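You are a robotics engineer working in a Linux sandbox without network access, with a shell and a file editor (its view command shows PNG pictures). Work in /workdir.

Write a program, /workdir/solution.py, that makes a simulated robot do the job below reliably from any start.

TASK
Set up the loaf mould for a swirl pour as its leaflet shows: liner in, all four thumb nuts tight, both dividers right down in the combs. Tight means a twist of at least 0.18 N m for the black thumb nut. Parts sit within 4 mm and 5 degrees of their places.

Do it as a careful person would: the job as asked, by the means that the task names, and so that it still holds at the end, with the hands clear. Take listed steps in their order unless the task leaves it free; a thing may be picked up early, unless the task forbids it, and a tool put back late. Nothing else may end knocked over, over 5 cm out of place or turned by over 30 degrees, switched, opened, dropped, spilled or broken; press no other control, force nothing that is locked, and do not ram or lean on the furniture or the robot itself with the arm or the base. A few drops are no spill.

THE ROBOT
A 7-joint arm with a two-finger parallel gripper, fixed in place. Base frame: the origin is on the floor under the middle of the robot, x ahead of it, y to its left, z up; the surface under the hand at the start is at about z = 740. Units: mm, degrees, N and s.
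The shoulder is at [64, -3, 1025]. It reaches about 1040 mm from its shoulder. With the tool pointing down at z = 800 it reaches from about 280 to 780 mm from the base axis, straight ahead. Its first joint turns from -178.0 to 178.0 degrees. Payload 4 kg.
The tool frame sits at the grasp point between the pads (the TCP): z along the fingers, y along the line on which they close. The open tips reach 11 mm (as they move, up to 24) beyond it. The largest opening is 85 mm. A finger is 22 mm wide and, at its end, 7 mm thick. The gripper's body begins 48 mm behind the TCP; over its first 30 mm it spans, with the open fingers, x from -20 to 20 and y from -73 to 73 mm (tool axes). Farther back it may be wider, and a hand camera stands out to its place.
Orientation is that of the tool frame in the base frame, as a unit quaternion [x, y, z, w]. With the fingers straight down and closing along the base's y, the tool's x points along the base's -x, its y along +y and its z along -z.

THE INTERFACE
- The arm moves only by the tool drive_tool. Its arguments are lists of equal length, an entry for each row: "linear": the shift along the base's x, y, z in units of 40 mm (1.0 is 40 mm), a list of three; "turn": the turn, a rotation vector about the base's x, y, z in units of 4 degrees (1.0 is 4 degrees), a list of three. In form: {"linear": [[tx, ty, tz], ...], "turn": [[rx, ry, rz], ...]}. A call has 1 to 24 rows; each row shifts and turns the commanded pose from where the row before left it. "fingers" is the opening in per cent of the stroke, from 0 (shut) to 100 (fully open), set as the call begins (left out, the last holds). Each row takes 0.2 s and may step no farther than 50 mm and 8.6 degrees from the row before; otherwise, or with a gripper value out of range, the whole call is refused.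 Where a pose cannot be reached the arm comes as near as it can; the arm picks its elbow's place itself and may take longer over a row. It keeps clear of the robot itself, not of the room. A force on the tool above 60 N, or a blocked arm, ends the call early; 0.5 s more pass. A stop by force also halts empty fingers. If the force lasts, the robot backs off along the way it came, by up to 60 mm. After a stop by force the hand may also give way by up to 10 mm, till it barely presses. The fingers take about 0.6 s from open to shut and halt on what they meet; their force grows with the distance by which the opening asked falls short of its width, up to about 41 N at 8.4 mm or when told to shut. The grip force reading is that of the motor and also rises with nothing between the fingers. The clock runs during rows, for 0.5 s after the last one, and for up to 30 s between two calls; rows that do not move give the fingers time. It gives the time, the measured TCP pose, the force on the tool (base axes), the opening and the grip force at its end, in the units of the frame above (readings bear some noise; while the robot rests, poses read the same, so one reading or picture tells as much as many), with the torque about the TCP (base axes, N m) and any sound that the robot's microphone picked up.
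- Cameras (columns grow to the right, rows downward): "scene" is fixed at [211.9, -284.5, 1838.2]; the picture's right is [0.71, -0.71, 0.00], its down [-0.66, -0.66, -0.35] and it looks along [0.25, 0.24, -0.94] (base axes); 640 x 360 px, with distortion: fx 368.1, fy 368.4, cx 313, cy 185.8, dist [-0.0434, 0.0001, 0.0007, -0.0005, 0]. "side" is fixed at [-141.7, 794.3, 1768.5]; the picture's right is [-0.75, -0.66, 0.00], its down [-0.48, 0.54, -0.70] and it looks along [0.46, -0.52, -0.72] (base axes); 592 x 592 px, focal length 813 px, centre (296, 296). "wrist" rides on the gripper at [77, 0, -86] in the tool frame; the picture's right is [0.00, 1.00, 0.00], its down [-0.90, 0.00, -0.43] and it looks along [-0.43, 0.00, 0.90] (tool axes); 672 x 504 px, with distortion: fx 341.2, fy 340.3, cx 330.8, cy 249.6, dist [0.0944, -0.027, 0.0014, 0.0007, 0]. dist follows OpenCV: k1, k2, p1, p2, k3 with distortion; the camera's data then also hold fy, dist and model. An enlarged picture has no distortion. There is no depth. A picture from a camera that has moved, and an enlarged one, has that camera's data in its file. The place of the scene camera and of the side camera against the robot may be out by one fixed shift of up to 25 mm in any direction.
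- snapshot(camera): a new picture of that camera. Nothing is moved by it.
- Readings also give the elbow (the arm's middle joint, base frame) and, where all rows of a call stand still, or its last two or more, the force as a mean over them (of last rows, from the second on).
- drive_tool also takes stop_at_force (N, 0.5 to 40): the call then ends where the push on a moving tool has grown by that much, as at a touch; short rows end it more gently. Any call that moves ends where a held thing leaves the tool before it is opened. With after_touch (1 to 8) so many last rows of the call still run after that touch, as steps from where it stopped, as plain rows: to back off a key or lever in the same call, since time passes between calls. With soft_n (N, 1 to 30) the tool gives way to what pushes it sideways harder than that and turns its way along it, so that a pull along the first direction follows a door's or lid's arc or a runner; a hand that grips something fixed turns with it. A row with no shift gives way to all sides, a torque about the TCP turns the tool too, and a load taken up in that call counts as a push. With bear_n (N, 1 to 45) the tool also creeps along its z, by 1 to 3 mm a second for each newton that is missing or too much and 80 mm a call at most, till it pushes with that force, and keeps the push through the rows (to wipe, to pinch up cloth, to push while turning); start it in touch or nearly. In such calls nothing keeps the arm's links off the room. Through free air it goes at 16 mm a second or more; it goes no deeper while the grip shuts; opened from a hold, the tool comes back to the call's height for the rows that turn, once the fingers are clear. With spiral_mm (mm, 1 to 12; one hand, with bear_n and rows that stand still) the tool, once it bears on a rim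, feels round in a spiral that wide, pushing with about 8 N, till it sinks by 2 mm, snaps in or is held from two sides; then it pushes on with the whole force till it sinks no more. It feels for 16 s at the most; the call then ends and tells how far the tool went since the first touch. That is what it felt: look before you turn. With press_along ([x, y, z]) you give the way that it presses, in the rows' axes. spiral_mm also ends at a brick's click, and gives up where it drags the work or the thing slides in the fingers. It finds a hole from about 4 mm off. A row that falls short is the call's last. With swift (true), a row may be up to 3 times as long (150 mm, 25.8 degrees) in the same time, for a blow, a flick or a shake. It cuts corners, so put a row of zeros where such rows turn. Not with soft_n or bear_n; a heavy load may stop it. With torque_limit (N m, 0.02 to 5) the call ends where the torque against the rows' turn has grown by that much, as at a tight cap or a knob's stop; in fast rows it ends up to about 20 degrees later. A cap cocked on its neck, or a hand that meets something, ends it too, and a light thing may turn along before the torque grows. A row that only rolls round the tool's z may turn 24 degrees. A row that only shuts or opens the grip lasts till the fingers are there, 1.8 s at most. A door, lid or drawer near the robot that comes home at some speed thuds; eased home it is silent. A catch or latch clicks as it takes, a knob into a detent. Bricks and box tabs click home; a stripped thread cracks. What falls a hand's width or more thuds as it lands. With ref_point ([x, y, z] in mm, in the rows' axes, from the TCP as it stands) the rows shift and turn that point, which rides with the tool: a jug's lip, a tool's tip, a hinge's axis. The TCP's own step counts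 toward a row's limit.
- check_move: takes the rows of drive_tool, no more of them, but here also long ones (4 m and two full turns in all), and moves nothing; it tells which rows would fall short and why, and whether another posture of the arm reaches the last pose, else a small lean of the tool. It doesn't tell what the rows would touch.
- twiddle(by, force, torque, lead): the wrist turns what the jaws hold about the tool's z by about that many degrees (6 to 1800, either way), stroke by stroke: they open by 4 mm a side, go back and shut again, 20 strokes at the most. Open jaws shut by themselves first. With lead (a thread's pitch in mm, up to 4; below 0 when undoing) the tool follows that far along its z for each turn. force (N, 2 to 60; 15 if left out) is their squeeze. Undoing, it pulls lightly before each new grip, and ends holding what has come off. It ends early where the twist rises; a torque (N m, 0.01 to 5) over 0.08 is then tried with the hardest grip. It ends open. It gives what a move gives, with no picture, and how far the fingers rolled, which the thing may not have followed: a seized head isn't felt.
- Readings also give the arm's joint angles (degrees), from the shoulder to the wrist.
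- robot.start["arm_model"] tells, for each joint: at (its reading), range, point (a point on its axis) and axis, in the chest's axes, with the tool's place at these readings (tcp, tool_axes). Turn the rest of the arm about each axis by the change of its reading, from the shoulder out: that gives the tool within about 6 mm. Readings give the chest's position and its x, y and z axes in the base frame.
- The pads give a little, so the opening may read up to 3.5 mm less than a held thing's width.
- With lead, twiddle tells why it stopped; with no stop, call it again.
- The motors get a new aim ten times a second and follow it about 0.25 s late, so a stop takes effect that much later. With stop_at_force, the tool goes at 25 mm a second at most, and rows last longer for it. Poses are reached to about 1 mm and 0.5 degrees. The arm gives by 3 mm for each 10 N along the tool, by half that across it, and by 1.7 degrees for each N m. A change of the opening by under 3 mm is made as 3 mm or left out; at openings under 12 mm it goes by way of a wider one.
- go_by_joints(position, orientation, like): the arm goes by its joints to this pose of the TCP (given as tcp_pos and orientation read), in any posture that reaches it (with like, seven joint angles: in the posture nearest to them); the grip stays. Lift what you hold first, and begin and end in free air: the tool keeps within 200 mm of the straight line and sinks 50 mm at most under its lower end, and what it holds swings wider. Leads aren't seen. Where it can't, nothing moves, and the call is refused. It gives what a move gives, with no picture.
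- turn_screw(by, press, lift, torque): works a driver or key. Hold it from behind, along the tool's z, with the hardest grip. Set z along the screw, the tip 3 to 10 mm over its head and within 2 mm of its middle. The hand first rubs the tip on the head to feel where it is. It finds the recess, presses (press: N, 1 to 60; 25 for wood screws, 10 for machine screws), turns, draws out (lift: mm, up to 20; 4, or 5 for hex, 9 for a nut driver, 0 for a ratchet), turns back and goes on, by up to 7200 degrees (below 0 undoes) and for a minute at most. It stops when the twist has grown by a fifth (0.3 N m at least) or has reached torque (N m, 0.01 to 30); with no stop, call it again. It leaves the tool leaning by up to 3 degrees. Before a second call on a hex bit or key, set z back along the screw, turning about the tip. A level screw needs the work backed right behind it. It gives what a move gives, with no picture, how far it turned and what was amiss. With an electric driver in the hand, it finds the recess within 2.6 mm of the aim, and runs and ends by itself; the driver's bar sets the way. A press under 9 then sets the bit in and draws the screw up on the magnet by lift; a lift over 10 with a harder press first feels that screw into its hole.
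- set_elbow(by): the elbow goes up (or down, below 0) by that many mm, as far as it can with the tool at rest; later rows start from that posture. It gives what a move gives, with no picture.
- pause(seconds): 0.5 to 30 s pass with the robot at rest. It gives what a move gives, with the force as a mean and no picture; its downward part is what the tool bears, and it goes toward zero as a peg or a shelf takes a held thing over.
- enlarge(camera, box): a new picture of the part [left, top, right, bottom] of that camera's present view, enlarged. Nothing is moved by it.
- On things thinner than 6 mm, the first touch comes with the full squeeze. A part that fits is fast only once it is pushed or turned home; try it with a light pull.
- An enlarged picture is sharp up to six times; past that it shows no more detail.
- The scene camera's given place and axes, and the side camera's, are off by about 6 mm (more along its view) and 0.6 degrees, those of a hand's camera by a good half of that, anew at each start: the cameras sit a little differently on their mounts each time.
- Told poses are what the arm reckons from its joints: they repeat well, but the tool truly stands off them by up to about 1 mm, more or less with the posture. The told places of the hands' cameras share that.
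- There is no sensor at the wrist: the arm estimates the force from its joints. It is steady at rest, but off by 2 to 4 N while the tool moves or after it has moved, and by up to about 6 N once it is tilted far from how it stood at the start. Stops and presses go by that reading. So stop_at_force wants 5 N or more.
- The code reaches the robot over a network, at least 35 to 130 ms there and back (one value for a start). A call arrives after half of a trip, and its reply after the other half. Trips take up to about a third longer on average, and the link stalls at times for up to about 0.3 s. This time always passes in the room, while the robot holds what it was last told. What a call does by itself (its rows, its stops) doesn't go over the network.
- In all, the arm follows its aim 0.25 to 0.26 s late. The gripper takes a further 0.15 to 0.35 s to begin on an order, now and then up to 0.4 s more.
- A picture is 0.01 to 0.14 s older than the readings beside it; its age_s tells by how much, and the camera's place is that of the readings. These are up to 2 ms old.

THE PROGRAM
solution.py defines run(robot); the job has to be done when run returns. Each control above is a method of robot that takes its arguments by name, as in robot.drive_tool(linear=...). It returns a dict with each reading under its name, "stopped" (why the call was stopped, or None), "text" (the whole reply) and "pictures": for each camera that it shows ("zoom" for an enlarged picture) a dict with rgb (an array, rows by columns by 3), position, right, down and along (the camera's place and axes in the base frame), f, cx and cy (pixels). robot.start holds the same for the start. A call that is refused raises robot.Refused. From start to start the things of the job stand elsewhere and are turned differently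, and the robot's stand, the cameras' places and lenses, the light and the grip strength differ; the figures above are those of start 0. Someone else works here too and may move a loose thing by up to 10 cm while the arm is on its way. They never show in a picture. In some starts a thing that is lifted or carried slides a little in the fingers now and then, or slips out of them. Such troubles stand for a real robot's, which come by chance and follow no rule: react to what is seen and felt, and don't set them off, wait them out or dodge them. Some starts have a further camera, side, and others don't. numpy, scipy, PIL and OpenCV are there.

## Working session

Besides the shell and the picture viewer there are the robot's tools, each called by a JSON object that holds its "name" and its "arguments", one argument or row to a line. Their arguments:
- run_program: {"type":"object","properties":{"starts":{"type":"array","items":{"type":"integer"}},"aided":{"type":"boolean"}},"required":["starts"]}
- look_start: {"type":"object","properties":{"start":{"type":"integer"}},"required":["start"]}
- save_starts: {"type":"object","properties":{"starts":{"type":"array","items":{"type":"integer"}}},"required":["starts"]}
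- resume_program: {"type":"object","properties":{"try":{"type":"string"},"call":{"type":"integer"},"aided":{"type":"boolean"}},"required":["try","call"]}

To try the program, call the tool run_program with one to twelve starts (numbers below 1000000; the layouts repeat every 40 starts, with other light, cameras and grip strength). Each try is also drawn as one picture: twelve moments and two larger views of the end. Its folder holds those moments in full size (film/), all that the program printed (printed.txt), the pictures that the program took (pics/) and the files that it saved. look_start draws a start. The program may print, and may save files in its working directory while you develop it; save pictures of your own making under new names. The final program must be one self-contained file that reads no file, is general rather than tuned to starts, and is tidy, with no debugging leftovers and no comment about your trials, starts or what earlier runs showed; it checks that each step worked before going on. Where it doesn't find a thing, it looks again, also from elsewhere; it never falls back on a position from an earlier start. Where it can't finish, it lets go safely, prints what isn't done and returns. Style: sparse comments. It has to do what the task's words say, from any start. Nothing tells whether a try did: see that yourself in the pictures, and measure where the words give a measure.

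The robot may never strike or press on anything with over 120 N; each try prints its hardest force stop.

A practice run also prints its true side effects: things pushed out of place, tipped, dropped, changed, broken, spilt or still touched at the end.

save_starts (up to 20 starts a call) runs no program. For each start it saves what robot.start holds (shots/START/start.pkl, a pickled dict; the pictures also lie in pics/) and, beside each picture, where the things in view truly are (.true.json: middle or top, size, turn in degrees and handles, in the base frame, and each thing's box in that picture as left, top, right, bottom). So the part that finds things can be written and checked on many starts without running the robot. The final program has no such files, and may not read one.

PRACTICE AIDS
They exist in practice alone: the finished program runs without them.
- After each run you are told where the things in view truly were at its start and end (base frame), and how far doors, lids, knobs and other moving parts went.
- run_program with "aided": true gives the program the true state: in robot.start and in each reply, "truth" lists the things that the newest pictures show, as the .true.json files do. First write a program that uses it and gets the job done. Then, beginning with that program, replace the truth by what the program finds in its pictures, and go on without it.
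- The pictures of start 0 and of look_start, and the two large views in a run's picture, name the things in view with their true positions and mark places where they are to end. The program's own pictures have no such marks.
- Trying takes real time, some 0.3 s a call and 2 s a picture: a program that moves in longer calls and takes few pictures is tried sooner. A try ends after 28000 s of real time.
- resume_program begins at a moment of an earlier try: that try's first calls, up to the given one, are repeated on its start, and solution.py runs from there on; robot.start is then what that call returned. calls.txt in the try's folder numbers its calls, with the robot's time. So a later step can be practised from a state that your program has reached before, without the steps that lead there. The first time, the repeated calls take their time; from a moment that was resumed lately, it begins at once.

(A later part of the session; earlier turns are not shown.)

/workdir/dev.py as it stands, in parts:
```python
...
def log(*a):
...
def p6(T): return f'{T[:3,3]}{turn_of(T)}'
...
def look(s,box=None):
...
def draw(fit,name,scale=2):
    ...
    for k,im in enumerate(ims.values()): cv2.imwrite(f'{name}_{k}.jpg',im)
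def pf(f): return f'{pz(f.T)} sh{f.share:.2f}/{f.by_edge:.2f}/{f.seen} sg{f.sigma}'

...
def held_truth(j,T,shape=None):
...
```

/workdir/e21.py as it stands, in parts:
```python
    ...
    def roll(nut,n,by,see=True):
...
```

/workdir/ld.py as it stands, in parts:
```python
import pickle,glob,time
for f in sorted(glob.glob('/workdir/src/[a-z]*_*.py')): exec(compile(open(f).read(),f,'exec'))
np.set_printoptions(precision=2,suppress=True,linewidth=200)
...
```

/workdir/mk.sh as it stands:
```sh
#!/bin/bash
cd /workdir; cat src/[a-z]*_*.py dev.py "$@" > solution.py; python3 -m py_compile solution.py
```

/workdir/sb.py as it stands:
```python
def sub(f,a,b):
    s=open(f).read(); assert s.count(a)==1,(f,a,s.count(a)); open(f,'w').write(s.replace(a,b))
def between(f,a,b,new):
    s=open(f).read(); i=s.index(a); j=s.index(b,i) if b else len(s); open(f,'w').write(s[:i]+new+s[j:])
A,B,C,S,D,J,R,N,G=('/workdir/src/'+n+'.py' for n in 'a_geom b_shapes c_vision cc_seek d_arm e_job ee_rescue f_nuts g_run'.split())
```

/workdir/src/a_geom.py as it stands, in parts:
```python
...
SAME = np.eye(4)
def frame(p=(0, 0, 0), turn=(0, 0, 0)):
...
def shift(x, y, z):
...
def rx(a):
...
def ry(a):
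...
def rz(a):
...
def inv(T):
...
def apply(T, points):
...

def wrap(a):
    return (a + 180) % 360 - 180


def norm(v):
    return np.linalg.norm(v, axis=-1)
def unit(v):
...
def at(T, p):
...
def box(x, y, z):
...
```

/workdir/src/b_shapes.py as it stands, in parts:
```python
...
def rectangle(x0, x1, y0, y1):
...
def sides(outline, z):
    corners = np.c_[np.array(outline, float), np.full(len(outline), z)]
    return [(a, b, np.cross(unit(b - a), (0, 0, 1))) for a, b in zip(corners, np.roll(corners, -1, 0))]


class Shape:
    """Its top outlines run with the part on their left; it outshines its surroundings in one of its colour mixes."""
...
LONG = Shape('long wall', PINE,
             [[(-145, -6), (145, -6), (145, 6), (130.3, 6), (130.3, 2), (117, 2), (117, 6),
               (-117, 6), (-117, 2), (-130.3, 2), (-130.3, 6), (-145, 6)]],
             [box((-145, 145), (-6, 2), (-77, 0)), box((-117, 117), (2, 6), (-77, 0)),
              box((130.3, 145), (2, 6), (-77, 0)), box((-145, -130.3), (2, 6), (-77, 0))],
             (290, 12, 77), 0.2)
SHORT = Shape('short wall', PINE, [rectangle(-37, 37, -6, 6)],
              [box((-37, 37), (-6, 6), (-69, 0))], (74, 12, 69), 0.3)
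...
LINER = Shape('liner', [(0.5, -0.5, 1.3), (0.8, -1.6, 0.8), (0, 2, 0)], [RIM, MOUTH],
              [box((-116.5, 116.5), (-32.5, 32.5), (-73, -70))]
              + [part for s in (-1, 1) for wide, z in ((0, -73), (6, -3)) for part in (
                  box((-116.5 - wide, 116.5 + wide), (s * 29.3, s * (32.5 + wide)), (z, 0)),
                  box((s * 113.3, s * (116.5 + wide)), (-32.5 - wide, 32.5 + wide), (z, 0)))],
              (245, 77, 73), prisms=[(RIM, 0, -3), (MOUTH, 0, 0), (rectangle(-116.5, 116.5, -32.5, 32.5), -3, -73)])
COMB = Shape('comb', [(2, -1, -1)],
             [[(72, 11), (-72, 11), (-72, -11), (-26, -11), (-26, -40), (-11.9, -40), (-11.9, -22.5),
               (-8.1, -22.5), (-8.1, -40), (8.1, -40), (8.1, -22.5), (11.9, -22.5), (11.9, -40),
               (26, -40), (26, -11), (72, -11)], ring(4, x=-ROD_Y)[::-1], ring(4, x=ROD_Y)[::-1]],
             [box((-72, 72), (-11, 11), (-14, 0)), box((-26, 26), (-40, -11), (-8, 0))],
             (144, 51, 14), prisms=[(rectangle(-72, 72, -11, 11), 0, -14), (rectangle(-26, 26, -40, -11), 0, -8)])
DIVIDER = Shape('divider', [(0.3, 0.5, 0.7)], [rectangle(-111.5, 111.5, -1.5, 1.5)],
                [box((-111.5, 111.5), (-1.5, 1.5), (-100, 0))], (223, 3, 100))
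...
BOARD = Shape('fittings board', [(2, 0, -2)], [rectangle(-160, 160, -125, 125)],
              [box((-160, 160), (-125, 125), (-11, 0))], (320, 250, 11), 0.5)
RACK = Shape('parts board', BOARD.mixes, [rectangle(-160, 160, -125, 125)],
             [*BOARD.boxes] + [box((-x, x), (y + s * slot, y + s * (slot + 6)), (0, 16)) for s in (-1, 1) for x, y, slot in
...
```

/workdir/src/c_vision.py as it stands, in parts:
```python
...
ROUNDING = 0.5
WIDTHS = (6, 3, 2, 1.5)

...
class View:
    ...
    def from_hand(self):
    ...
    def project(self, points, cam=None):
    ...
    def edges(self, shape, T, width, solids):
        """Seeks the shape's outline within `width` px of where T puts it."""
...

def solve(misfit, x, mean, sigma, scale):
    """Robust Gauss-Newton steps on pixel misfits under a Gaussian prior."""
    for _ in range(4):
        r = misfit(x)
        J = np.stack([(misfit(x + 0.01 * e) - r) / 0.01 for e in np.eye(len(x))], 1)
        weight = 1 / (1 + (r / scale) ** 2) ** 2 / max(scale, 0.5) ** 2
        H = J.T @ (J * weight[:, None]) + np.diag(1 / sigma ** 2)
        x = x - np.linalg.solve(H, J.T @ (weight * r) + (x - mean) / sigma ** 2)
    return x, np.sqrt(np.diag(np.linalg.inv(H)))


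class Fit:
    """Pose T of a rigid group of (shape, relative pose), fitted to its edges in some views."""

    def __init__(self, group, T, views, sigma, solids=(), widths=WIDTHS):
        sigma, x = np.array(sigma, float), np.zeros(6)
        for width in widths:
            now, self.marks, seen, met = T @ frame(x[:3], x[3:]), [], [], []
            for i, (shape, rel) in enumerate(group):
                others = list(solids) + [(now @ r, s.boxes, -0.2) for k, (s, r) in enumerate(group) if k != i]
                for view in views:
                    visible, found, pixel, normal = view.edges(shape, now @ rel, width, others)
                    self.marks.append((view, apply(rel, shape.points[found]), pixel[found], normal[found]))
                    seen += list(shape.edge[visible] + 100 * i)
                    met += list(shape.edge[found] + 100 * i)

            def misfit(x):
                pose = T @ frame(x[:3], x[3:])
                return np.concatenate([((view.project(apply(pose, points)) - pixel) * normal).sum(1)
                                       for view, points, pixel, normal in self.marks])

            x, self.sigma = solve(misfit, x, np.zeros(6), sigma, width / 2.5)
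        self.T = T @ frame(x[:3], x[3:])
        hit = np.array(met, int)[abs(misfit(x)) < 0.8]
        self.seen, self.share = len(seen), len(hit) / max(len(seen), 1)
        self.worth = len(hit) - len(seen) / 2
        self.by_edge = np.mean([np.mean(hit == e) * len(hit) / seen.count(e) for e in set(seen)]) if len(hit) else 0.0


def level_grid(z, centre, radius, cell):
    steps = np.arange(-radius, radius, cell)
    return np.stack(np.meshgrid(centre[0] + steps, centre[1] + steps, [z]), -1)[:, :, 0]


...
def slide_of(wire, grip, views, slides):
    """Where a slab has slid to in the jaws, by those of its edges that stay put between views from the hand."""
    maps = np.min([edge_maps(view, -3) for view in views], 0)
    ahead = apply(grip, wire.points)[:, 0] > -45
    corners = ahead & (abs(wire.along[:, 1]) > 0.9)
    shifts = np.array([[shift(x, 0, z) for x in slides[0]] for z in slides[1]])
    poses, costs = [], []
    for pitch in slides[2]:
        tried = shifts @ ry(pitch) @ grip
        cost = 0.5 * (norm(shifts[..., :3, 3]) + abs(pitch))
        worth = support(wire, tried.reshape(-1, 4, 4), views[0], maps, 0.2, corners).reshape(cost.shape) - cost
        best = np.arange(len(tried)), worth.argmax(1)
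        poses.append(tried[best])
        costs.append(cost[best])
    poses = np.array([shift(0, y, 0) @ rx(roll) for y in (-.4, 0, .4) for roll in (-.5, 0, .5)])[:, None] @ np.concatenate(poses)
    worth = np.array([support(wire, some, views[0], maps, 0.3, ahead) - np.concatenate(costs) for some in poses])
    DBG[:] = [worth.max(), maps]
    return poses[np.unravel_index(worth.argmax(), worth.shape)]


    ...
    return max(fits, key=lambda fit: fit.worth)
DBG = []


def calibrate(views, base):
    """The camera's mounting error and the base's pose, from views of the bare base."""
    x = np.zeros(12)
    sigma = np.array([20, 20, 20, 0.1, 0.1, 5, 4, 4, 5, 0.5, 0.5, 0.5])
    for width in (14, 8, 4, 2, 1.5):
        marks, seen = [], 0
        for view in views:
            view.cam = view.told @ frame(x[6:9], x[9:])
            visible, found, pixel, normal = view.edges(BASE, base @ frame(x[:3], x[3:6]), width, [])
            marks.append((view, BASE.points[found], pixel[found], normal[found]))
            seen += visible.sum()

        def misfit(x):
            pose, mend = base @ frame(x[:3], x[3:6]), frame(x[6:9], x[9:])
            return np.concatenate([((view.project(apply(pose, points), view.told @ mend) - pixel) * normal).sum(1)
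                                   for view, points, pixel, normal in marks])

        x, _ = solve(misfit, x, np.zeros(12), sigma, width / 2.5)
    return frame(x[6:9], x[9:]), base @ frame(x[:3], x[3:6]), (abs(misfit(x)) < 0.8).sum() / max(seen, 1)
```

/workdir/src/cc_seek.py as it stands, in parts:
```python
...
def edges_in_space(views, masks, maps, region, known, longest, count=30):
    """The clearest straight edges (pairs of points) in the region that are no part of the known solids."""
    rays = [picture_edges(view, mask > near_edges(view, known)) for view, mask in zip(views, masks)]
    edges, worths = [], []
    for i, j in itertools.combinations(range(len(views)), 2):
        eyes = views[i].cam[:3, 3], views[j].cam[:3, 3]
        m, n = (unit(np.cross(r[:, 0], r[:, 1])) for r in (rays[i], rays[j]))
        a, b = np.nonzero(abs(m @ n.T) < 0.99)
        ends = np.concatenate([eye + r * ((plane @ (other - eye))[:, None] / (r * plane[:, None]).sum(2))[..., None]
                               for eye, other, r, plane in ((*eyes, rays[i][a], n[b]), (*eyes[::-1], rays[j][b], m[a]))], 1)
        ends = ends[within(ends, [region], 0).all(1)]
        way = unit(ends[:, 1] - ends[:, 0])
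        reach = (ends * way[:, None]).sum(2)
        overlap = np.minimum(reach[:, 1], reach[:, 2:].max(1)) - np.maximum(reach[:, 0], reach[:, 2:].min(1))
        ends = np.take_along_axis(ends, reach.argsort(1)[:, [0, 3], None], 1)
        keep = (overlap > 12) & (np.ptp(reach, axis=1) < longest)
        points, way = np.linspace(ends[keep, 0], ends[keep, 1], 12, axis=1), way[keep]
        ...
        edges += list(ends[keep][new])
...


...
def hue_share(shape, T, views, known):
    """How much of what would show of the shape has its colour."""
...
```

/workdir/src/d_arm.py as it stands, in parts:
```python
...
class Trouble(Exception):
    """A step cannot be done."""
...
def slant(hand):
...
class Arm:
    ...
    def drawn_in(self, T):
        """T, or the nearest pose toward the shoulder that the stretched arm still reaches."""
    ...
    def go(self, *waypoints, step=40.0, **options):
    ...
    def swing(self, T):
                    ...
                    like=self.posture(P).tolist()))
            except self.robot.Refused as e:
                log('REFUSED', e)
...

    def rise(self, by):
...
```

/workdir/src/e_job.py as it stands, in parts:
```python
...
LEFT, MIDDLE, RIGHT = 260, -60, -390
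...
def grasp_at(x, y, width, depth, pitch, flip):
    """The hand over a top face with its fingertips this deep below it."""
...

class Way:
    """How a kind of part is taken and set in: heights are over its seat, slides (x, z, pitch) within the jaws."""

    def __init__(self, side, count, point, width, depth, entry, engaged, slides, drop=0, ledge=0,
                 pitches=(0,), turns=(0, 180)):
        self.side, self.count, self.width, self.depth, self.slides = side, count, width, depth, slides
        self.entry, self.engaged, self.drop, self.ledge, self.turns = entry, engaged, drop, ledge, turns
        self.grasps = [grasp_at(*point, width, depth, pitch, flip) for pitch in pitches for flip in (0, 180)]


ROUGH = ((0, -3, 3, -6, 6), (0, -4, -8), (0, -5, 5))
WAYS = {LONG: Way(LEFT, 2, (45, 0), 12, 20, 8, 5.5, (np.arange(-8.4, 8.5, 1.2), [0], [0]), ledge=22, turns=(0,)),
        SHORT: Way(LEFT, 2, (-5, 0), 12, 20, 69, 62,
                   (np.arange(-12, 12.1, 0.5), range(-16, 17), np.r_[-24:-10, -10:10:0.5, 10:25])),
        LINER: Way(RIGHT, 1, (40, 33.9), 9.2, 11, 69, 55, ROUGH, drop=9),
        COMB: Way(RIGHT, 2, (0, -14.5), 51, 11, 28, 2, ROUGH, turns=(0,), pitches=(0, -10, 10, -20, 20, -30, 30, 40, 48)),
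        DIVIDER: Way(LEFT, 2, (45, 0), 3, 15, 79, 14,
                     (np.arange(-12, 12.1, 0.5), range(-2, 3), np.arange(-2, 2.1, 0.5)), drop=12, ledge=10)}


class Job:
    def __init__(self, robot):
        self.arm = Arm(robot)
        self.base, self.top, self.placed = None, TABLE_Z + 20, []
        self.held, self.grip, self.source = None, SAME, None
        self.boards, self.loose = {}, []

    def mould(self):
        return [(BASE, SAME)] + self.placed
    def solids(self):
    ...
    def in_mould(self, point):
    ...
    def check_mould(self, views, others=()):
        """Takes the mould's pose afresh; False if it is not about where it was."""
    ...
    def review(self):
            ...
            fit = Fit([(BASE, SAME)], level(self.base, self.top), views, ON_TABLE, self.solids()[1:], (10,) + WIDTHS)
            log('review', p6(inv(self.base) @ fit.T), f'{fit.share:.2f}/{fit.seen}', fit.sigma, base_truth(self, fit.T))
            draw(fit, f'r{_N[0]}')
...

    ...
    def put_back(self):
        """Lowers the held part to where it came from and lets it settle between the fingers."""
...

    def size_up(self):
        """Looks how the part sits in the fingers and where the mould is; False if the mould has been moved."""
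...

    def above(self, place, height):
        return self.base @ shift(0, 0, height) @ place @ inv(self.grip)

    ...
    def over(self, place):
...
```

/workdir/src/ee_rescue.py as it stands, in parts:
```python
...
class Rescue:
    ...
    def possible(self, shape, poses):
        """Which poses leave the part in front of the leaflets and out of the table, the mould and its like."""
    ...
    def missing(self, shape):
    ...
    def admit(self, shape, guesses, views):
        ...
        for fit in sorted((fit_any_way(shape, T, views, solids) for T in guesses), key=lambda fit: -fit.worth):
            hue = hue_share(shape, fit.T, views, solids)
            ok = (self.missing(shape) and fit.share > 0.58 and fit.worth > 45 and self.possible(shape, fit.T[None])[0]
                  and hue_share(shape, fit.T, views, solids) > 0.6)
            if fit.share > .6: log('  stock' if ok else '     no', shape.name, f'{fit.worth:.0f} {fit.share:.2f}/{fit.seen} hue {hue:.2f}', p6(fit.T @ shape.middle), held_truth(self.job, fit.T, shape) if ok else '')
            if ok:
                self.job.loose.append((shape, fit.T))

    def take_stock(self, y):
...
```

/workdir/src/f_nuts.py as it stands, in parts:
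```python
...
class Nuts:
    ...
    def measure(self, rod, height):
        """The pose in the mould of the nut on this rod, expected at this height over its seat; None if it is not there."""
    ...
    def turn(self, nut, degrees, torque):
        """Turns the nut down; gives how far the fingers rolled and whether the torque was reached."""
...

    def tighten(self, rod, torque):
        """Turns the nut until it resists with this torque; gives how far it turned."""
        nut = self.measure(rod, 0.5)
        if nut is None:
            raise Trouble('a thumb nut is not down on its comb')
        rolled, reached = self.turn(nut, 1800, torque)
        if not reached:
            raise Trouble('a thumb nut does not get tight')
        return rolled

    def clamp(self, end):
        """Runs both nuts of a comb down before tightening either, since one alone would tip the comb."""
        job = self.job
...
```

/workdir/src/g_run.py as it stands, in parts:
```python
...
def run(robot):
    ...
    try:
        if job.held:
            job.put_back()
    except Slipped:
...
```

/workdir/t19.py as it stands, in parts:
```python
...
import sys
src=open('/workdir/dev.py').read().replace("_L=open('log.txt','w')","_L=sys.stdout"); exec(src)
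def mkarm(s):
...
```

```bash
cd /workdir; python3 - <<'E'
from sb import *
between(J,"    def size_up(self):","    def above(self",'''    def sight_slab(self):
        """The fit in the hand of a thin part, whose edges stand out by staying put while the hand moves."""
        arm, wire = self.arm, self.held.wire
        views, stand = [arm.look()], arm.pose
        for side in (-1, 1):
            arm.go(stand @ shift(7 * side, 3 * side, 0), stop_at_force=10)
            views.append(arm.look())
        seen = [view.from_hand() for view in views]
        slid = slide_of(wire, self.grip, seen, WAYS[self.held].slides)
        return Fit([(wire, SAME)], slid, seen, (.5, .1, .2, .1, .2, .3), widths=NARROW), views

    def sight_outline(self):
        """The fit in the hand of a part whose top face shows well."""
        way, group, view = WAYS[self.held], [(self.held, SAME)], self.arm.look()
        sigma, widths = ((1, .3, .1, .1, .05, .3), NARROW) if way.ledge else ((1, .3, .7, 1, 1.5, .3), WIDTHS)
        fits = [Fit(group, self.grip @ shift(x, 0, z) @ ry(pitch), [view.from_hand()], sigma, (), widths)
                for x, z, pitch in itertools.product(*way.slides)]
        best = max(fits, key=lambda fit: fit.worth - 0.3 * norm((fit.T - self.grip)[:3, 3]))
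        return best if way.ledge else Fit(group, best.T, [view.from_hand()], sigma), [view]

    def size_up(self):
        """Looks how the part sits in the fingers and where the mould is; False if the mould has been moved."""
        shape, slab = self.held, self.held in (SHORT, DIVIDER)
        part, views = self.sight_slab() if slab else self.sight_outline()
        self.grip = part.T
        log('size', shape.name, 'grip', p6(rx(180) @ self.grip), f'{part.share:.2f}/{part.seen}', held_truth(self, self.arm.pose @ part.T))
        draw(part, f'h{_N[0]}')
        if part.share < 0.6 and shape is not LONG or slab and slant(self.grip) > 15:
            raise Askew
        return self.check_mould(views, [(view.hand @ part.T, shape.boxes, 1) for view in views])

''')
sub(C,"WIDTHS = (6, 3, 2, 1.5)","WIDTHS, NARROW = (6, 3, 2, 1.5), (2.5, 2, 1.5)")
sub(C,"""        x = x - np.linalg.solve(H, J.T @ (weight * r) + (x - mean) / sigma ** 2)
    return x, np.sqrt(np.diag(np.linalg.inv(H)))""","""        x = x - np.linalg.solve(H, J.T @ (weight * r) + x / sigma ** 2)
    return x""")
sub(C,"def solve(misfit, x, mean, sigma, scale):","def solve(misfit, x, sigma, scale):")
sub(C,"under a Gaussian prior.","under a Gaussian prior about zero.")
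sub(C,"x, _ = solve(misfit, x, np.zeros(12), sigma, width / 2.5)","x = solve(misfit, x, sigma, width / 2.5)")
between(C,"class Fit:","def level_grid",'''class Fit:
    """Pose T of a rigid group of (shape, relative pose) in some views, and the share of its edges that it meets."""

    def __init__(self, group, T, views, sigma, solids=(), widths=WIDTHS):
        sigma, x = np.array(sigma, float), np.zeros(6)

        def misfit(x):
            pose = T @ frame(x[:3], x[3:])
            return np.concatenate([((view.project(apply(pose, points)) - pixel) * normal).sum(1)
                                   for view, points, pixel, normal in self.marks])

        for width in widths:
            now, self.marks, self.seen = T @ frame(x[:3], x[3:]), [], 0
            for i, (shape, rel) in enumerate(group):
                others = list(solids) + [(now @ r, s.boxes, -0.2) for k, (s, r) in enumerate(group) if k != i]
                for view in views:
                    visible, found, pixel, normal = view.edges(shape, now @ rel, width, others)
                    self.marks.append((view, apply(rel, shape.points[found]), pixel[found], normal[found]))
                    self.seen += visible.sum()
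            x = solve(misfit, x, sigma, width / 2.5)
        hits = (abs(misfit(x)) < 0.8).sum()
        self.T, self.share, self.worth = T @ frame(x[:3], x[3:]), hits / max(self.seen, 1), hits - self.seen / 2


''')
sub(J,"fit.share:.2f}/{fit.seen}', fit.sigma, base_truth","fit.share:.2f}/{fit.seen}', base_truth")
sub('/workdir/dev.py',"sh{f.share:.2f}/{f.by_edge:.2f}/{f.seen} sg{f.sigma}'","sh{f.share:.2f}/{f.seen}'\nDBG=[]")
sub(C,"DBG = []\n","")
between(N,"    def tighten(self","    def clamp",'''    def tighten(self, rod, torque):
        """Turns the nut until it resists with this torque, or somewhat less if the fingers slip; gives the turn."""
        for share in (1, 0.75):
            nut = self.measure(rod, 0.5)
            if nut is None:
                raise Trouble('a thumb nut is not down on its comb')
            rolled, reached = self.turn(nut, 1080, share * torque)
            if reached:
                return rolled
        raise Trouble('a thumb nut does not get tight')

''')
E
cat > strip.py <<'E'
import glob,re
out=[]
for f in sorted(glob.glob('/workdir/src/[a-z]*_*.py')):
    for l in open(f).read().rstrip('\n').split('\n'):
        if re.match(r'\s*(log\(|draw\(|save\(|resume\(|DBG|pickle\.dump|robot = Spy|hue = hue_share|if [^:]*: log\()',l): continue
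        out.append(l.replace('Refused as e:','Refused:'))
    out.append('')
s='\n'.join(out)
s=re.sub(r'\n{4,}','\n\n\n',s); s=re.sub(r'([^\n])\n\n# ----',r'\1\n\n\n# ----',s)
open('/workdir/final.py','w').write(s)
E
python3 strip.py; python3 -m pyflakes final.py 2>&1 | head; awk 'length>120{print FILENAME": "FNR": "length}' final.py | wc -l; awk 'length>120{print FNR": "$0}' final.py; wc -l final.py
```

```text
python3.13: No module named pyflakes
20
177:                 marks += [(edge, a + (b - a) * u, unit(b - a), out, faces) for u in ((.25, .75) if radius > 10 else (.5,))]
201:              + [box((s * x, s * 165), (s * y, s * 75), (-20, 0)) for s in (-1, 1) for x, y in ((-165, 46), (145.8, -75))]
231:              [*BOARD.boxes] + [box((-x, x), (y + s * slot, y + s * (slot + 6)), (0, 16)) for s in (-1, 1) for x, y, slot in
425:     least = cv2.GaussianBlur(np.where((count > 1) & (norm(grid[..., :2] - centre) < radius - 26), least, 0), (0, 0), 1.5)
518:     poses = np.array([shift(0, y, 0) @ rx(roll) for y in (-.4, 0, .4) for roll in (-.5, 0, .5)])[:, None] @ np.concatenate(poses)
588:         cv2.polylines(mask, np.rint(view.project(np.linspace(ends[:, 0], ends[:, 1], 9, axis=1))).astype(np.int32), False, 1, 2)
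625:                                for eye, other, r, plane in ((*eyes, rays[i][a], n[b]), (*eyes[::-1], rays[j][b], m[a]))], 1)
640:         if len(best) < count and worths[k] > 0 and all(min(abs(edges[k] - e).max(), abs(edges[k][::-1] - e).max()) > 5 for e in best):
664:     steps = np.array([p for p in itertools.product((0, .15, .4, .6, .85, 1), repeat=3) if sum(u % 1 == 0 for u in p) == 1])
781:         forearm = frame(self.shoulder) @ rz(j[0]) @ ry(j[1]) @ shift(0, 0, self.upper) @ ry(j[3]) @ shift(0, 0, self.fore)
891:         COMB: Way(RIGHT, 2, (0, -14.5), 51, 11, 28, 2, ROUGH, turns=(0,), pitches=(0, -10, 10, -20, 20, -30, 30, 40, 48)),
1054:         return [shift(0, 0, self.top - 20), frame((rack + board) / 2 + (200, 0, 0)) @ ry(-66), frame(board - (0, 285, 0)) @ rx(-90)]
1188:             steps = ((-3, 4, 1), (-3, -15, 1), (2, -15, 1), (2.2, -15, .6), (2.4, -15, .2), (2.5, -15, -.2), (.7, -20, 0))
1192:         poses = [self.above(place @ frame(corner + out * np.sign(corner) * (1, 1, 0), np.multiply(tilt, share)) @ inv(frame(corner)),
1204:             if not (self.check_mould([arm.look()], [(arm.pose @ self.grip, self.held.boxes, 4)]) if way.ledge else self.size_up()):
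1235:             arm.go(arm.drawn_in(at(stand, (*arm.pose[:2, 3], stand[2, 3]))), arm.drawn_in(stand @ shift(0, side, 0)), fingers=100)
1239:         fits = [Fit([(shape, SAME)], self.base @ shift(0, 0, z) @ place, views, (1.5, 1.5, 2, .7, .7, .5), self.solids())
1397:         stands = [(x, aside, pitch) for (x, pitch), order in (((-110, 22), 1), ((40, 10), -1)) for aside in (-130, 0, 130)[::order]]
1538:             for T in sorted(parts, key=lambda T: (abs(T[2, 2]) > 0.995 and not job.in_mould(T[:3, 3]), -(T @ shape.middle)[2, 3])):
1785:         """The pose in the mould of the nut on this rod, expected at this height over its seat; None if it is not there."""
1875 final.py
```

```bash
cd /workdir; python3 - <<'E'
from sb import *
sub(B,"""                marks += [(edge, a + (b - a) * u, unit(b - a), out, faces) for u in ((.25, .75) if radius > 10 else (.5,))]""",
"""                marks += [(edge, a + (b - a) * u, unit(b - a), out, faces)
                          for u in ((.25, .75) if radius > 10 else (.5,))]""")
sub(B,"""(-20, 0)) for s in (-1, 1) for x, y in ((-165, 46), (145.8, -75))]""","""(-20, 0))
                for s in (-1, 1) for x, y in ((-165, 46), (145.8, -75))]""")
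between(B,"RACK = Shape(","SLAB =","""SLOTS = (110, -95, 6.7), (80, -45, 2.2), (80, 0, 2.2), (100, 47.5, 6.7), (100, 97.5, 6.7)
RACK = Shape('parts board', BOARD.mixes, [rectangle(-160, 160, -125, 125)],
             [*BOARD.boxes] + [box((-x, x), (y + s * half, y + s * (half + 6)), (0, 16))
                               for s in (-1, 1) for x, y, half in SLOTS],
             BOARD.size, 0.5)
""")
sub(B,"""    corners = np.c_[np.array(outline, float), np.full(len(outline), z)]
    return [(a, b, np.cross(unit(b - a), (0, 0, 1))) for a, b in zip(corners, np.roll(corners, -1, 0))]""",
"""    points = np.c_[np.array(outline, float), np.full(len(outline), z)]
    return [(a, b, np.cross(unit(b - a), (0, 0, 1))) for a, b in zip(points, np.roll(points, -1, 0))]""")
sub(C,"""    least = cv2.GaussianBlur(np.where((count > 1) & (norm(grid[..., :2] - centre) < radius - 26), least, 0), (0, 0), 1.5)
""","""    covered = (count > 1) & (norm(grid[..., :2] - centre) < radius - 26)
    least = cv2.GaussianBlur(np.where(covered, least, 0), (0, 0), 1.5)
""")
sub(C,"""    poses = np.array([shift(0, y, 0) @ rx(roll) for y in (-.4, 0, .4) for roll in (-.5, 0, .5)])[:, None] @ np.concatenate(poses)
""","""    wobbles = np.array([shift(0, y, 0) @ rx(roll) for y in (-.4, 0, .4) for roll in (-.5, 0, .5)])
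    poses = wobbles[:, None] @ np.concatenate(poses)
""")
sub(C,"    corners = ahead & (abs","    across = ahead & (abs"); sub(C,"maps, 0.2, corners)","maps, 0.2, across)")
sub(S,"""        cv2.polylines(mask, np.rint(view.project(np.linspace(ends[:, 0], ends[:, 1], 9, axis=1))).astype(np.int32), False, 1, 2)
""","""        lines = view.project(np.linspace(ends[:, 0], ends[:, 1], 9, axis=1))
        cv2.polylines(mask, np.rint(lines).astype(np.int32), False, 1, 2)
""")
sub(S,"""        ends = np.concatenate([eye + r * ((plane @ (other - eye))[:, None] / (r * plane[:, None]).sum(2))[..., None]
                               for eye, other, r, plane in ((*eyes, rays[i][a], n[b]), (*eyes[::-1], rays[j][b], m[a]))], 1)
""","""        cuts = (*eyes, rays[i][a], n[b]), (*eyes[::-1], rays[j][b], m[a])
        ends = np.concatenate([eye + r * ((plane @ (other - eye))[:, None] / (r * plane[:, None]).sum(2))[..., None]
                               for eye, other, r, plane in cuts], 1)
""")
sub(S,"""        if len(best) < count and worths[k] > 0 and all(min(abs(edges[k] - e).max(), abs(edges[k][::-1] - e).max()) > 5 for e in best):
            best.append(edges[k])""","""        if len(best) == count or worths[k] <= 0:
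            break
        if all(min(abs(edges[k] - e).max(), abs(edges[k][::-1] - e).max()) > 5 for e in best):
            best.append(edges[k])""")
sub(S,"""    steps = np.array([p for p in itertools.product((0, .15, .4, .6, .85, 1), repeat=3) if sum(u % 1 == 0 for u in p) == 1])
""","""    steps = np.array(list(itertools.product((0, .15, .4, .6, .85, 1), repeat=3)))
    steps = steps[(steps % 1 == 0).sum(1) == 1]
""")
sub(D,"""        forearm = frame(self.shoulder) @ rz(j[0]) @ ry(j[1]) @ shift(0, 0, self.upper) @ ry(j[3]) @ shift(0, 0, self.fore)
        return forearm @ rz(-j[4]) @ ry(j[5]) @ rz(180 - j[6]) @ shift(0, 0, self.wrist)""",
"""        elbow = frame(self.shoulder) @ rz(j[0]) @ ry(j[1]) @ shift(0, 0, self.upper) @ ry(j[3])
        return elbow @ shift(0, 0, self.fore) @ rz(-j[4]) @ ry(j[5]) @ rz(180 - j[6]) @ shift(0, 0, self.wrist)""")
between(J,"class Way:","class Job:",'''class Way:
    """How a kind of part is taken and set in.

    Heights are over its seat: it meets the mould at `entry`, is safely in under `engaged` and is let go at `drop`.
    `slides` are the (x, z, pitch) that it may slip by in the jaws; `ledge` is how far aside it can be rested.
    """

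    def __init__(self, side, count, point, width, depth, slides, entry, engaged, drop=0, ledge=0,
                 pitches=(0,), turns=(0, 180)):
        self.side, self.count, self.width, self.depth, self.slides = side, count, width, depth, slides
        self.entry, self.engaged, self.drop, self.ledge, self.turns = entry, engaged, drop, ledge, turns
        self.grasps = [grasp_at(*point, width, depth, pitch, flip) for pitch in pitches for flip in (0, 180)]


ALONG, ROUGH = np.arange(-12, 12.1, 0.5), ((0, -3, 3, -6, 6), (0, -4, -8), (0, -5, 5))
WAYS = {LONG: Way(LEFT, 2, (45, 0), 12, 20, (np.arange(-8.4, 8.5, 1.2), [0], [0]),
                  entry=8, engaged=5.5, ledge=22, turns=(0,)),
        SHORT: Way(LEFT, 2, (-5, 0), 12, 20, (ALONG, range(-16, 17), np.r_[-24:-10, -10:10:0.5, 10:25]),
                   entry=69, engaged=62),
        LINER: Way(RIGHT, 1, (40, 33.9), 9.2, 11, ROUGH, entry=69, engaged=55, drop=9),
        COMB: Way(RIGHT, 2, (0, -14.5), 51, 11, ROUGH,
                  entry=28, engaged=2, turns=(0,), pitches=(0, -10, 10, -20, 20, -30, 30, 40, 48)),
        # Let go early, as deeper down the opening fingers would push the other divider over.
        DIVIDER: Way(LEFT, 2, (45, 0), 3, 15, (ALONG, range(-2, 3), np.arange(-2, 2.1, 0.5)),
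                     entry=79, engaged=14, drop=12, ledge=10)}


''')
sub(J,"""        return [shift(0, 0, self.top - 20), frame((rack + board) / 2 + (200, 0, 0)) @ ry(-66), frame(board - (0, 285, 0)) @ rx(-90)]""",
"""        return [shift(0, 0, self.top - 20), frame((rack + board) / 2 + (200, 0, 0)) @ ry(-66),
                frame(board - (0, 285, 0)) @ rx(-90)]""")
sub(J,"""(2.2, -15, .6), (2.4, -15, .2), (2.5, -15, -.2), (.7, -20, 0))""","""(2.2, -15, .6), (2.4, -15, .2), (2.5, -15, -.2),
                     (.7, -20, 0))""")
sub(J,"""        poses = [self.above(place @ frame(corner + out * np.sign(corner) * (1, 1, 0), np.multiply(tilt, share)) @ inv(frame(corner)),
                            WAYS[self.held].entry + z) for out, z, share in steps]
""","""        outward, poses = np.sign(corner) * (1, 1, 0), []
        for out, z, share in steps:
            tipped = frame(corner + out * outward, np.multiply(tilt, share)) @ inv(frame(corner))
            poses.append(self.above(place @ tipped, WAYS[self.held].entry + z))
""")
sub(J,"""            if not (self.check_mould([arm.look()], [(arm.pose @ self.grip, self.held.boxes, 4)]) if way.ledge else self.size_up()):
""","""            load = [(arm.pose @ self.grip, self.held.boxes, 4)]
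            if not (self.check_mould([arm.look()], load) if way.ledge else self.size_up()):
""")
sub(J,"""            arm.go(arm.drawn_in(at(stand, (*arm.pose[:2, 3], stand[2, 3]))), arm.drawn_in(stand @ shift(0, side, 0)), fingers=100)
""","""            up = at(stand, (*arm.pose[:2, 3], stand[2, 3]))
            arm.go(arm.drawn_in(up), arm.drawn_in(stand @ shift(0, side, 0)), fingers=100)
""")
sub(J,"""        fits = [Fit([(shape, SAME)], self.base @ shift(0, 0, z) @ place, views, (1.5, 1.5, 2, .7, .7, .5), self.solids())
                for z in (0, 5, 10, 20)]""","""        fits = [Fit([(shape, SAME)], self.base @ shift(0, 0, z) @ place, views, (1.5, 1.5, 2, .7, .7, .5),
                    self.solids()) for z in (0, 5, 10, 20)]""")
sub(R,"""        stands = [(x, aside, pitch) for (x, pitch), order in (((-110, 22), 1), ((40, 10), -1)) for aside in (-130, 0, 130)[::order]]
""","""        stands = [(-110, aside, 22) for aside in (-130, 0, 130)] + [(40, aside, 10) for aside in (130, 0, -130)]
""")
sub(R,"""            for T in sorted(parts, key=lambda T: (abs(T[2, 2]) > 0.995 and not job.in_mould(T[:3, 3]), -(T @ shape.middle)[2, 3])):
""","""            parts.sort(key=lambda T: (abs(T[2, 2]) > 0.995 and not job.in_mould(T[:3, 3]), -(T @ shape.middle)[2, 3]))
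            for T in parts:
""")
sub(R,"""            hue = hue_share(shape, fit.T, views, solids)
            ok = (self.missing(shape) and fit.share > 0.58 and fit.worth > 45 and self.possible(shape, fit.T[None])[0]
                  and hue_share(shape, fit.T, views, solids) > 0.6)
            if fit.share > .6: log('  stock' if ok else '     no', shape.name, f'{fit.worth:.0f} {fit.share:.2f}/{fit.seen} hue {hue:.2f}', p6(fit.T @ shape.middle), held_truth(self.job, fit.T, shape) if ok else '')
            if ok:
                self.job.loose.append((shape, fit.T))
""","""            if fit.share > .6: log('     cand', shape.name, f'{fit.worth:.0f} {fit.share:.2f}/{fit.seen}', p6(fit.T @ shape.middle))
            if (self.missing(shape) and fit.share > 0.58 and fit.worth > 45 and self.possible(shape, fit.T[None])[0]
                    and hue_share(shape, fit.T, views, solids) > 0.6):
                log('  stock', shape.name, f'{fit.worth:.0f} {fit.share:.2f}/{fit.seen}', p6(fit.T @ shape.middle), held_truth(self.job, fit.T, shape))
                self.job.loose.append((shape, fit.T))
""")
sub(N,'''"""The pose in the mould of the nut on this rod, expected at this height over its seat; None if it is not there."""''','''"""The pose in the mould of the nut on this rod, expected this high over its seat; None if it is not there."""''')
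between(G,"    try:\n        if job.held:",None,'''    job.withdraw()
''')
sub(J,"    def sight_slab(self):",'''    def withdraw(self):
        """Puts back what the hand still holds and takes the hand clear."""
        try:
            if self.held:
                self.put_back()
        except Slipped:
            print('The part in the hand slipped out.')
        self.arm.rise(max(1000 - self.arm.pose[2, 3], 0))

    def sight_slab(self):''')
E
python3 strip.py; awk 'length>120{print FNR": "$0}' final.py; python3 - <<'E'
import ast,re
s=open('/workdir/final.py').read(); t=ast.parse(s)
names=set()
for n in ast.walk(t):
    if isinstance(n,(ast.FunctionDef,ast.ClassDef)): names.add(n.name)
    if isinstance(n,ast.Name) and isinstance(n.ctx,ast.Store): names.add(n.id)
    if isinstance(n,ast.Attribute) and isinstance(n.ctx,ast.Store): names.add(n.attr)
    if isinstance(n,ast.arg): names.add(n.arg)
loads=set()
for n in ast.walk(t):
    if isinstance(n,ast.Name) and isinstance(n.ctx,ast.Load): loads.add(n.id)
    if isinstance(n,ast.Attribute) and isinstance(n.ctx,ast.Load): loads.add(n.attr)
print('unused',names-loads)
import builtins
defined=names|set(dir(builtins))|{'np','cv2','copy','itertools','sliding_window_view','gaussian_filter1d','Rotation','trouble'}
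print('undefined',{n.id for n in ast.walk(t) if isinstance(n,ast.Name) and isinstance(n.ctx,ast.Load)}-defined)
for f in ast.walk(t):
    if isinstance(f,ast.FunctionDef):
        st={n.id for n in ast.walk(f) if isinstance(n,ast.Name) and isinstance(n.ctx,ast.Store)}|{a.arg for a in f.args.args}
        ld={n.id for n in ast.walk(f) if isinstance(n,ast.Name) and isinstance(n.ctx,ast.Load)}
        if st-ld-{'_','self'}: print(f.name,st-ld-{'_','self'})
E
rm -f resume.pkl; ./mk.sh
```

```text
unused {'_', 'run', '__init__', 'wrap'}
undefined set()
facing {'eye'}
```

```bash
cd /workdir; python3 - <<'E'
from sb import *
sub(A,"""def wrap(a):
    return (a + 180) % 360 - 180


""","")
E
./mk.sh; python3 strip.py; mkdir -p old8; cp src/* old8/; cat > chk.py <<'E'
# chk.py RUN : state of the mould in the last pictures' truth, if saved
import sys,glob,re
for d in sorted(glob.glob(f'/workdir/runs/{sys.argv[1]}_*')):
    print(d.split('/')[-1], open(d+'/printed.txt').read().strip()[-200:])
E
```

```text
(no output)
```

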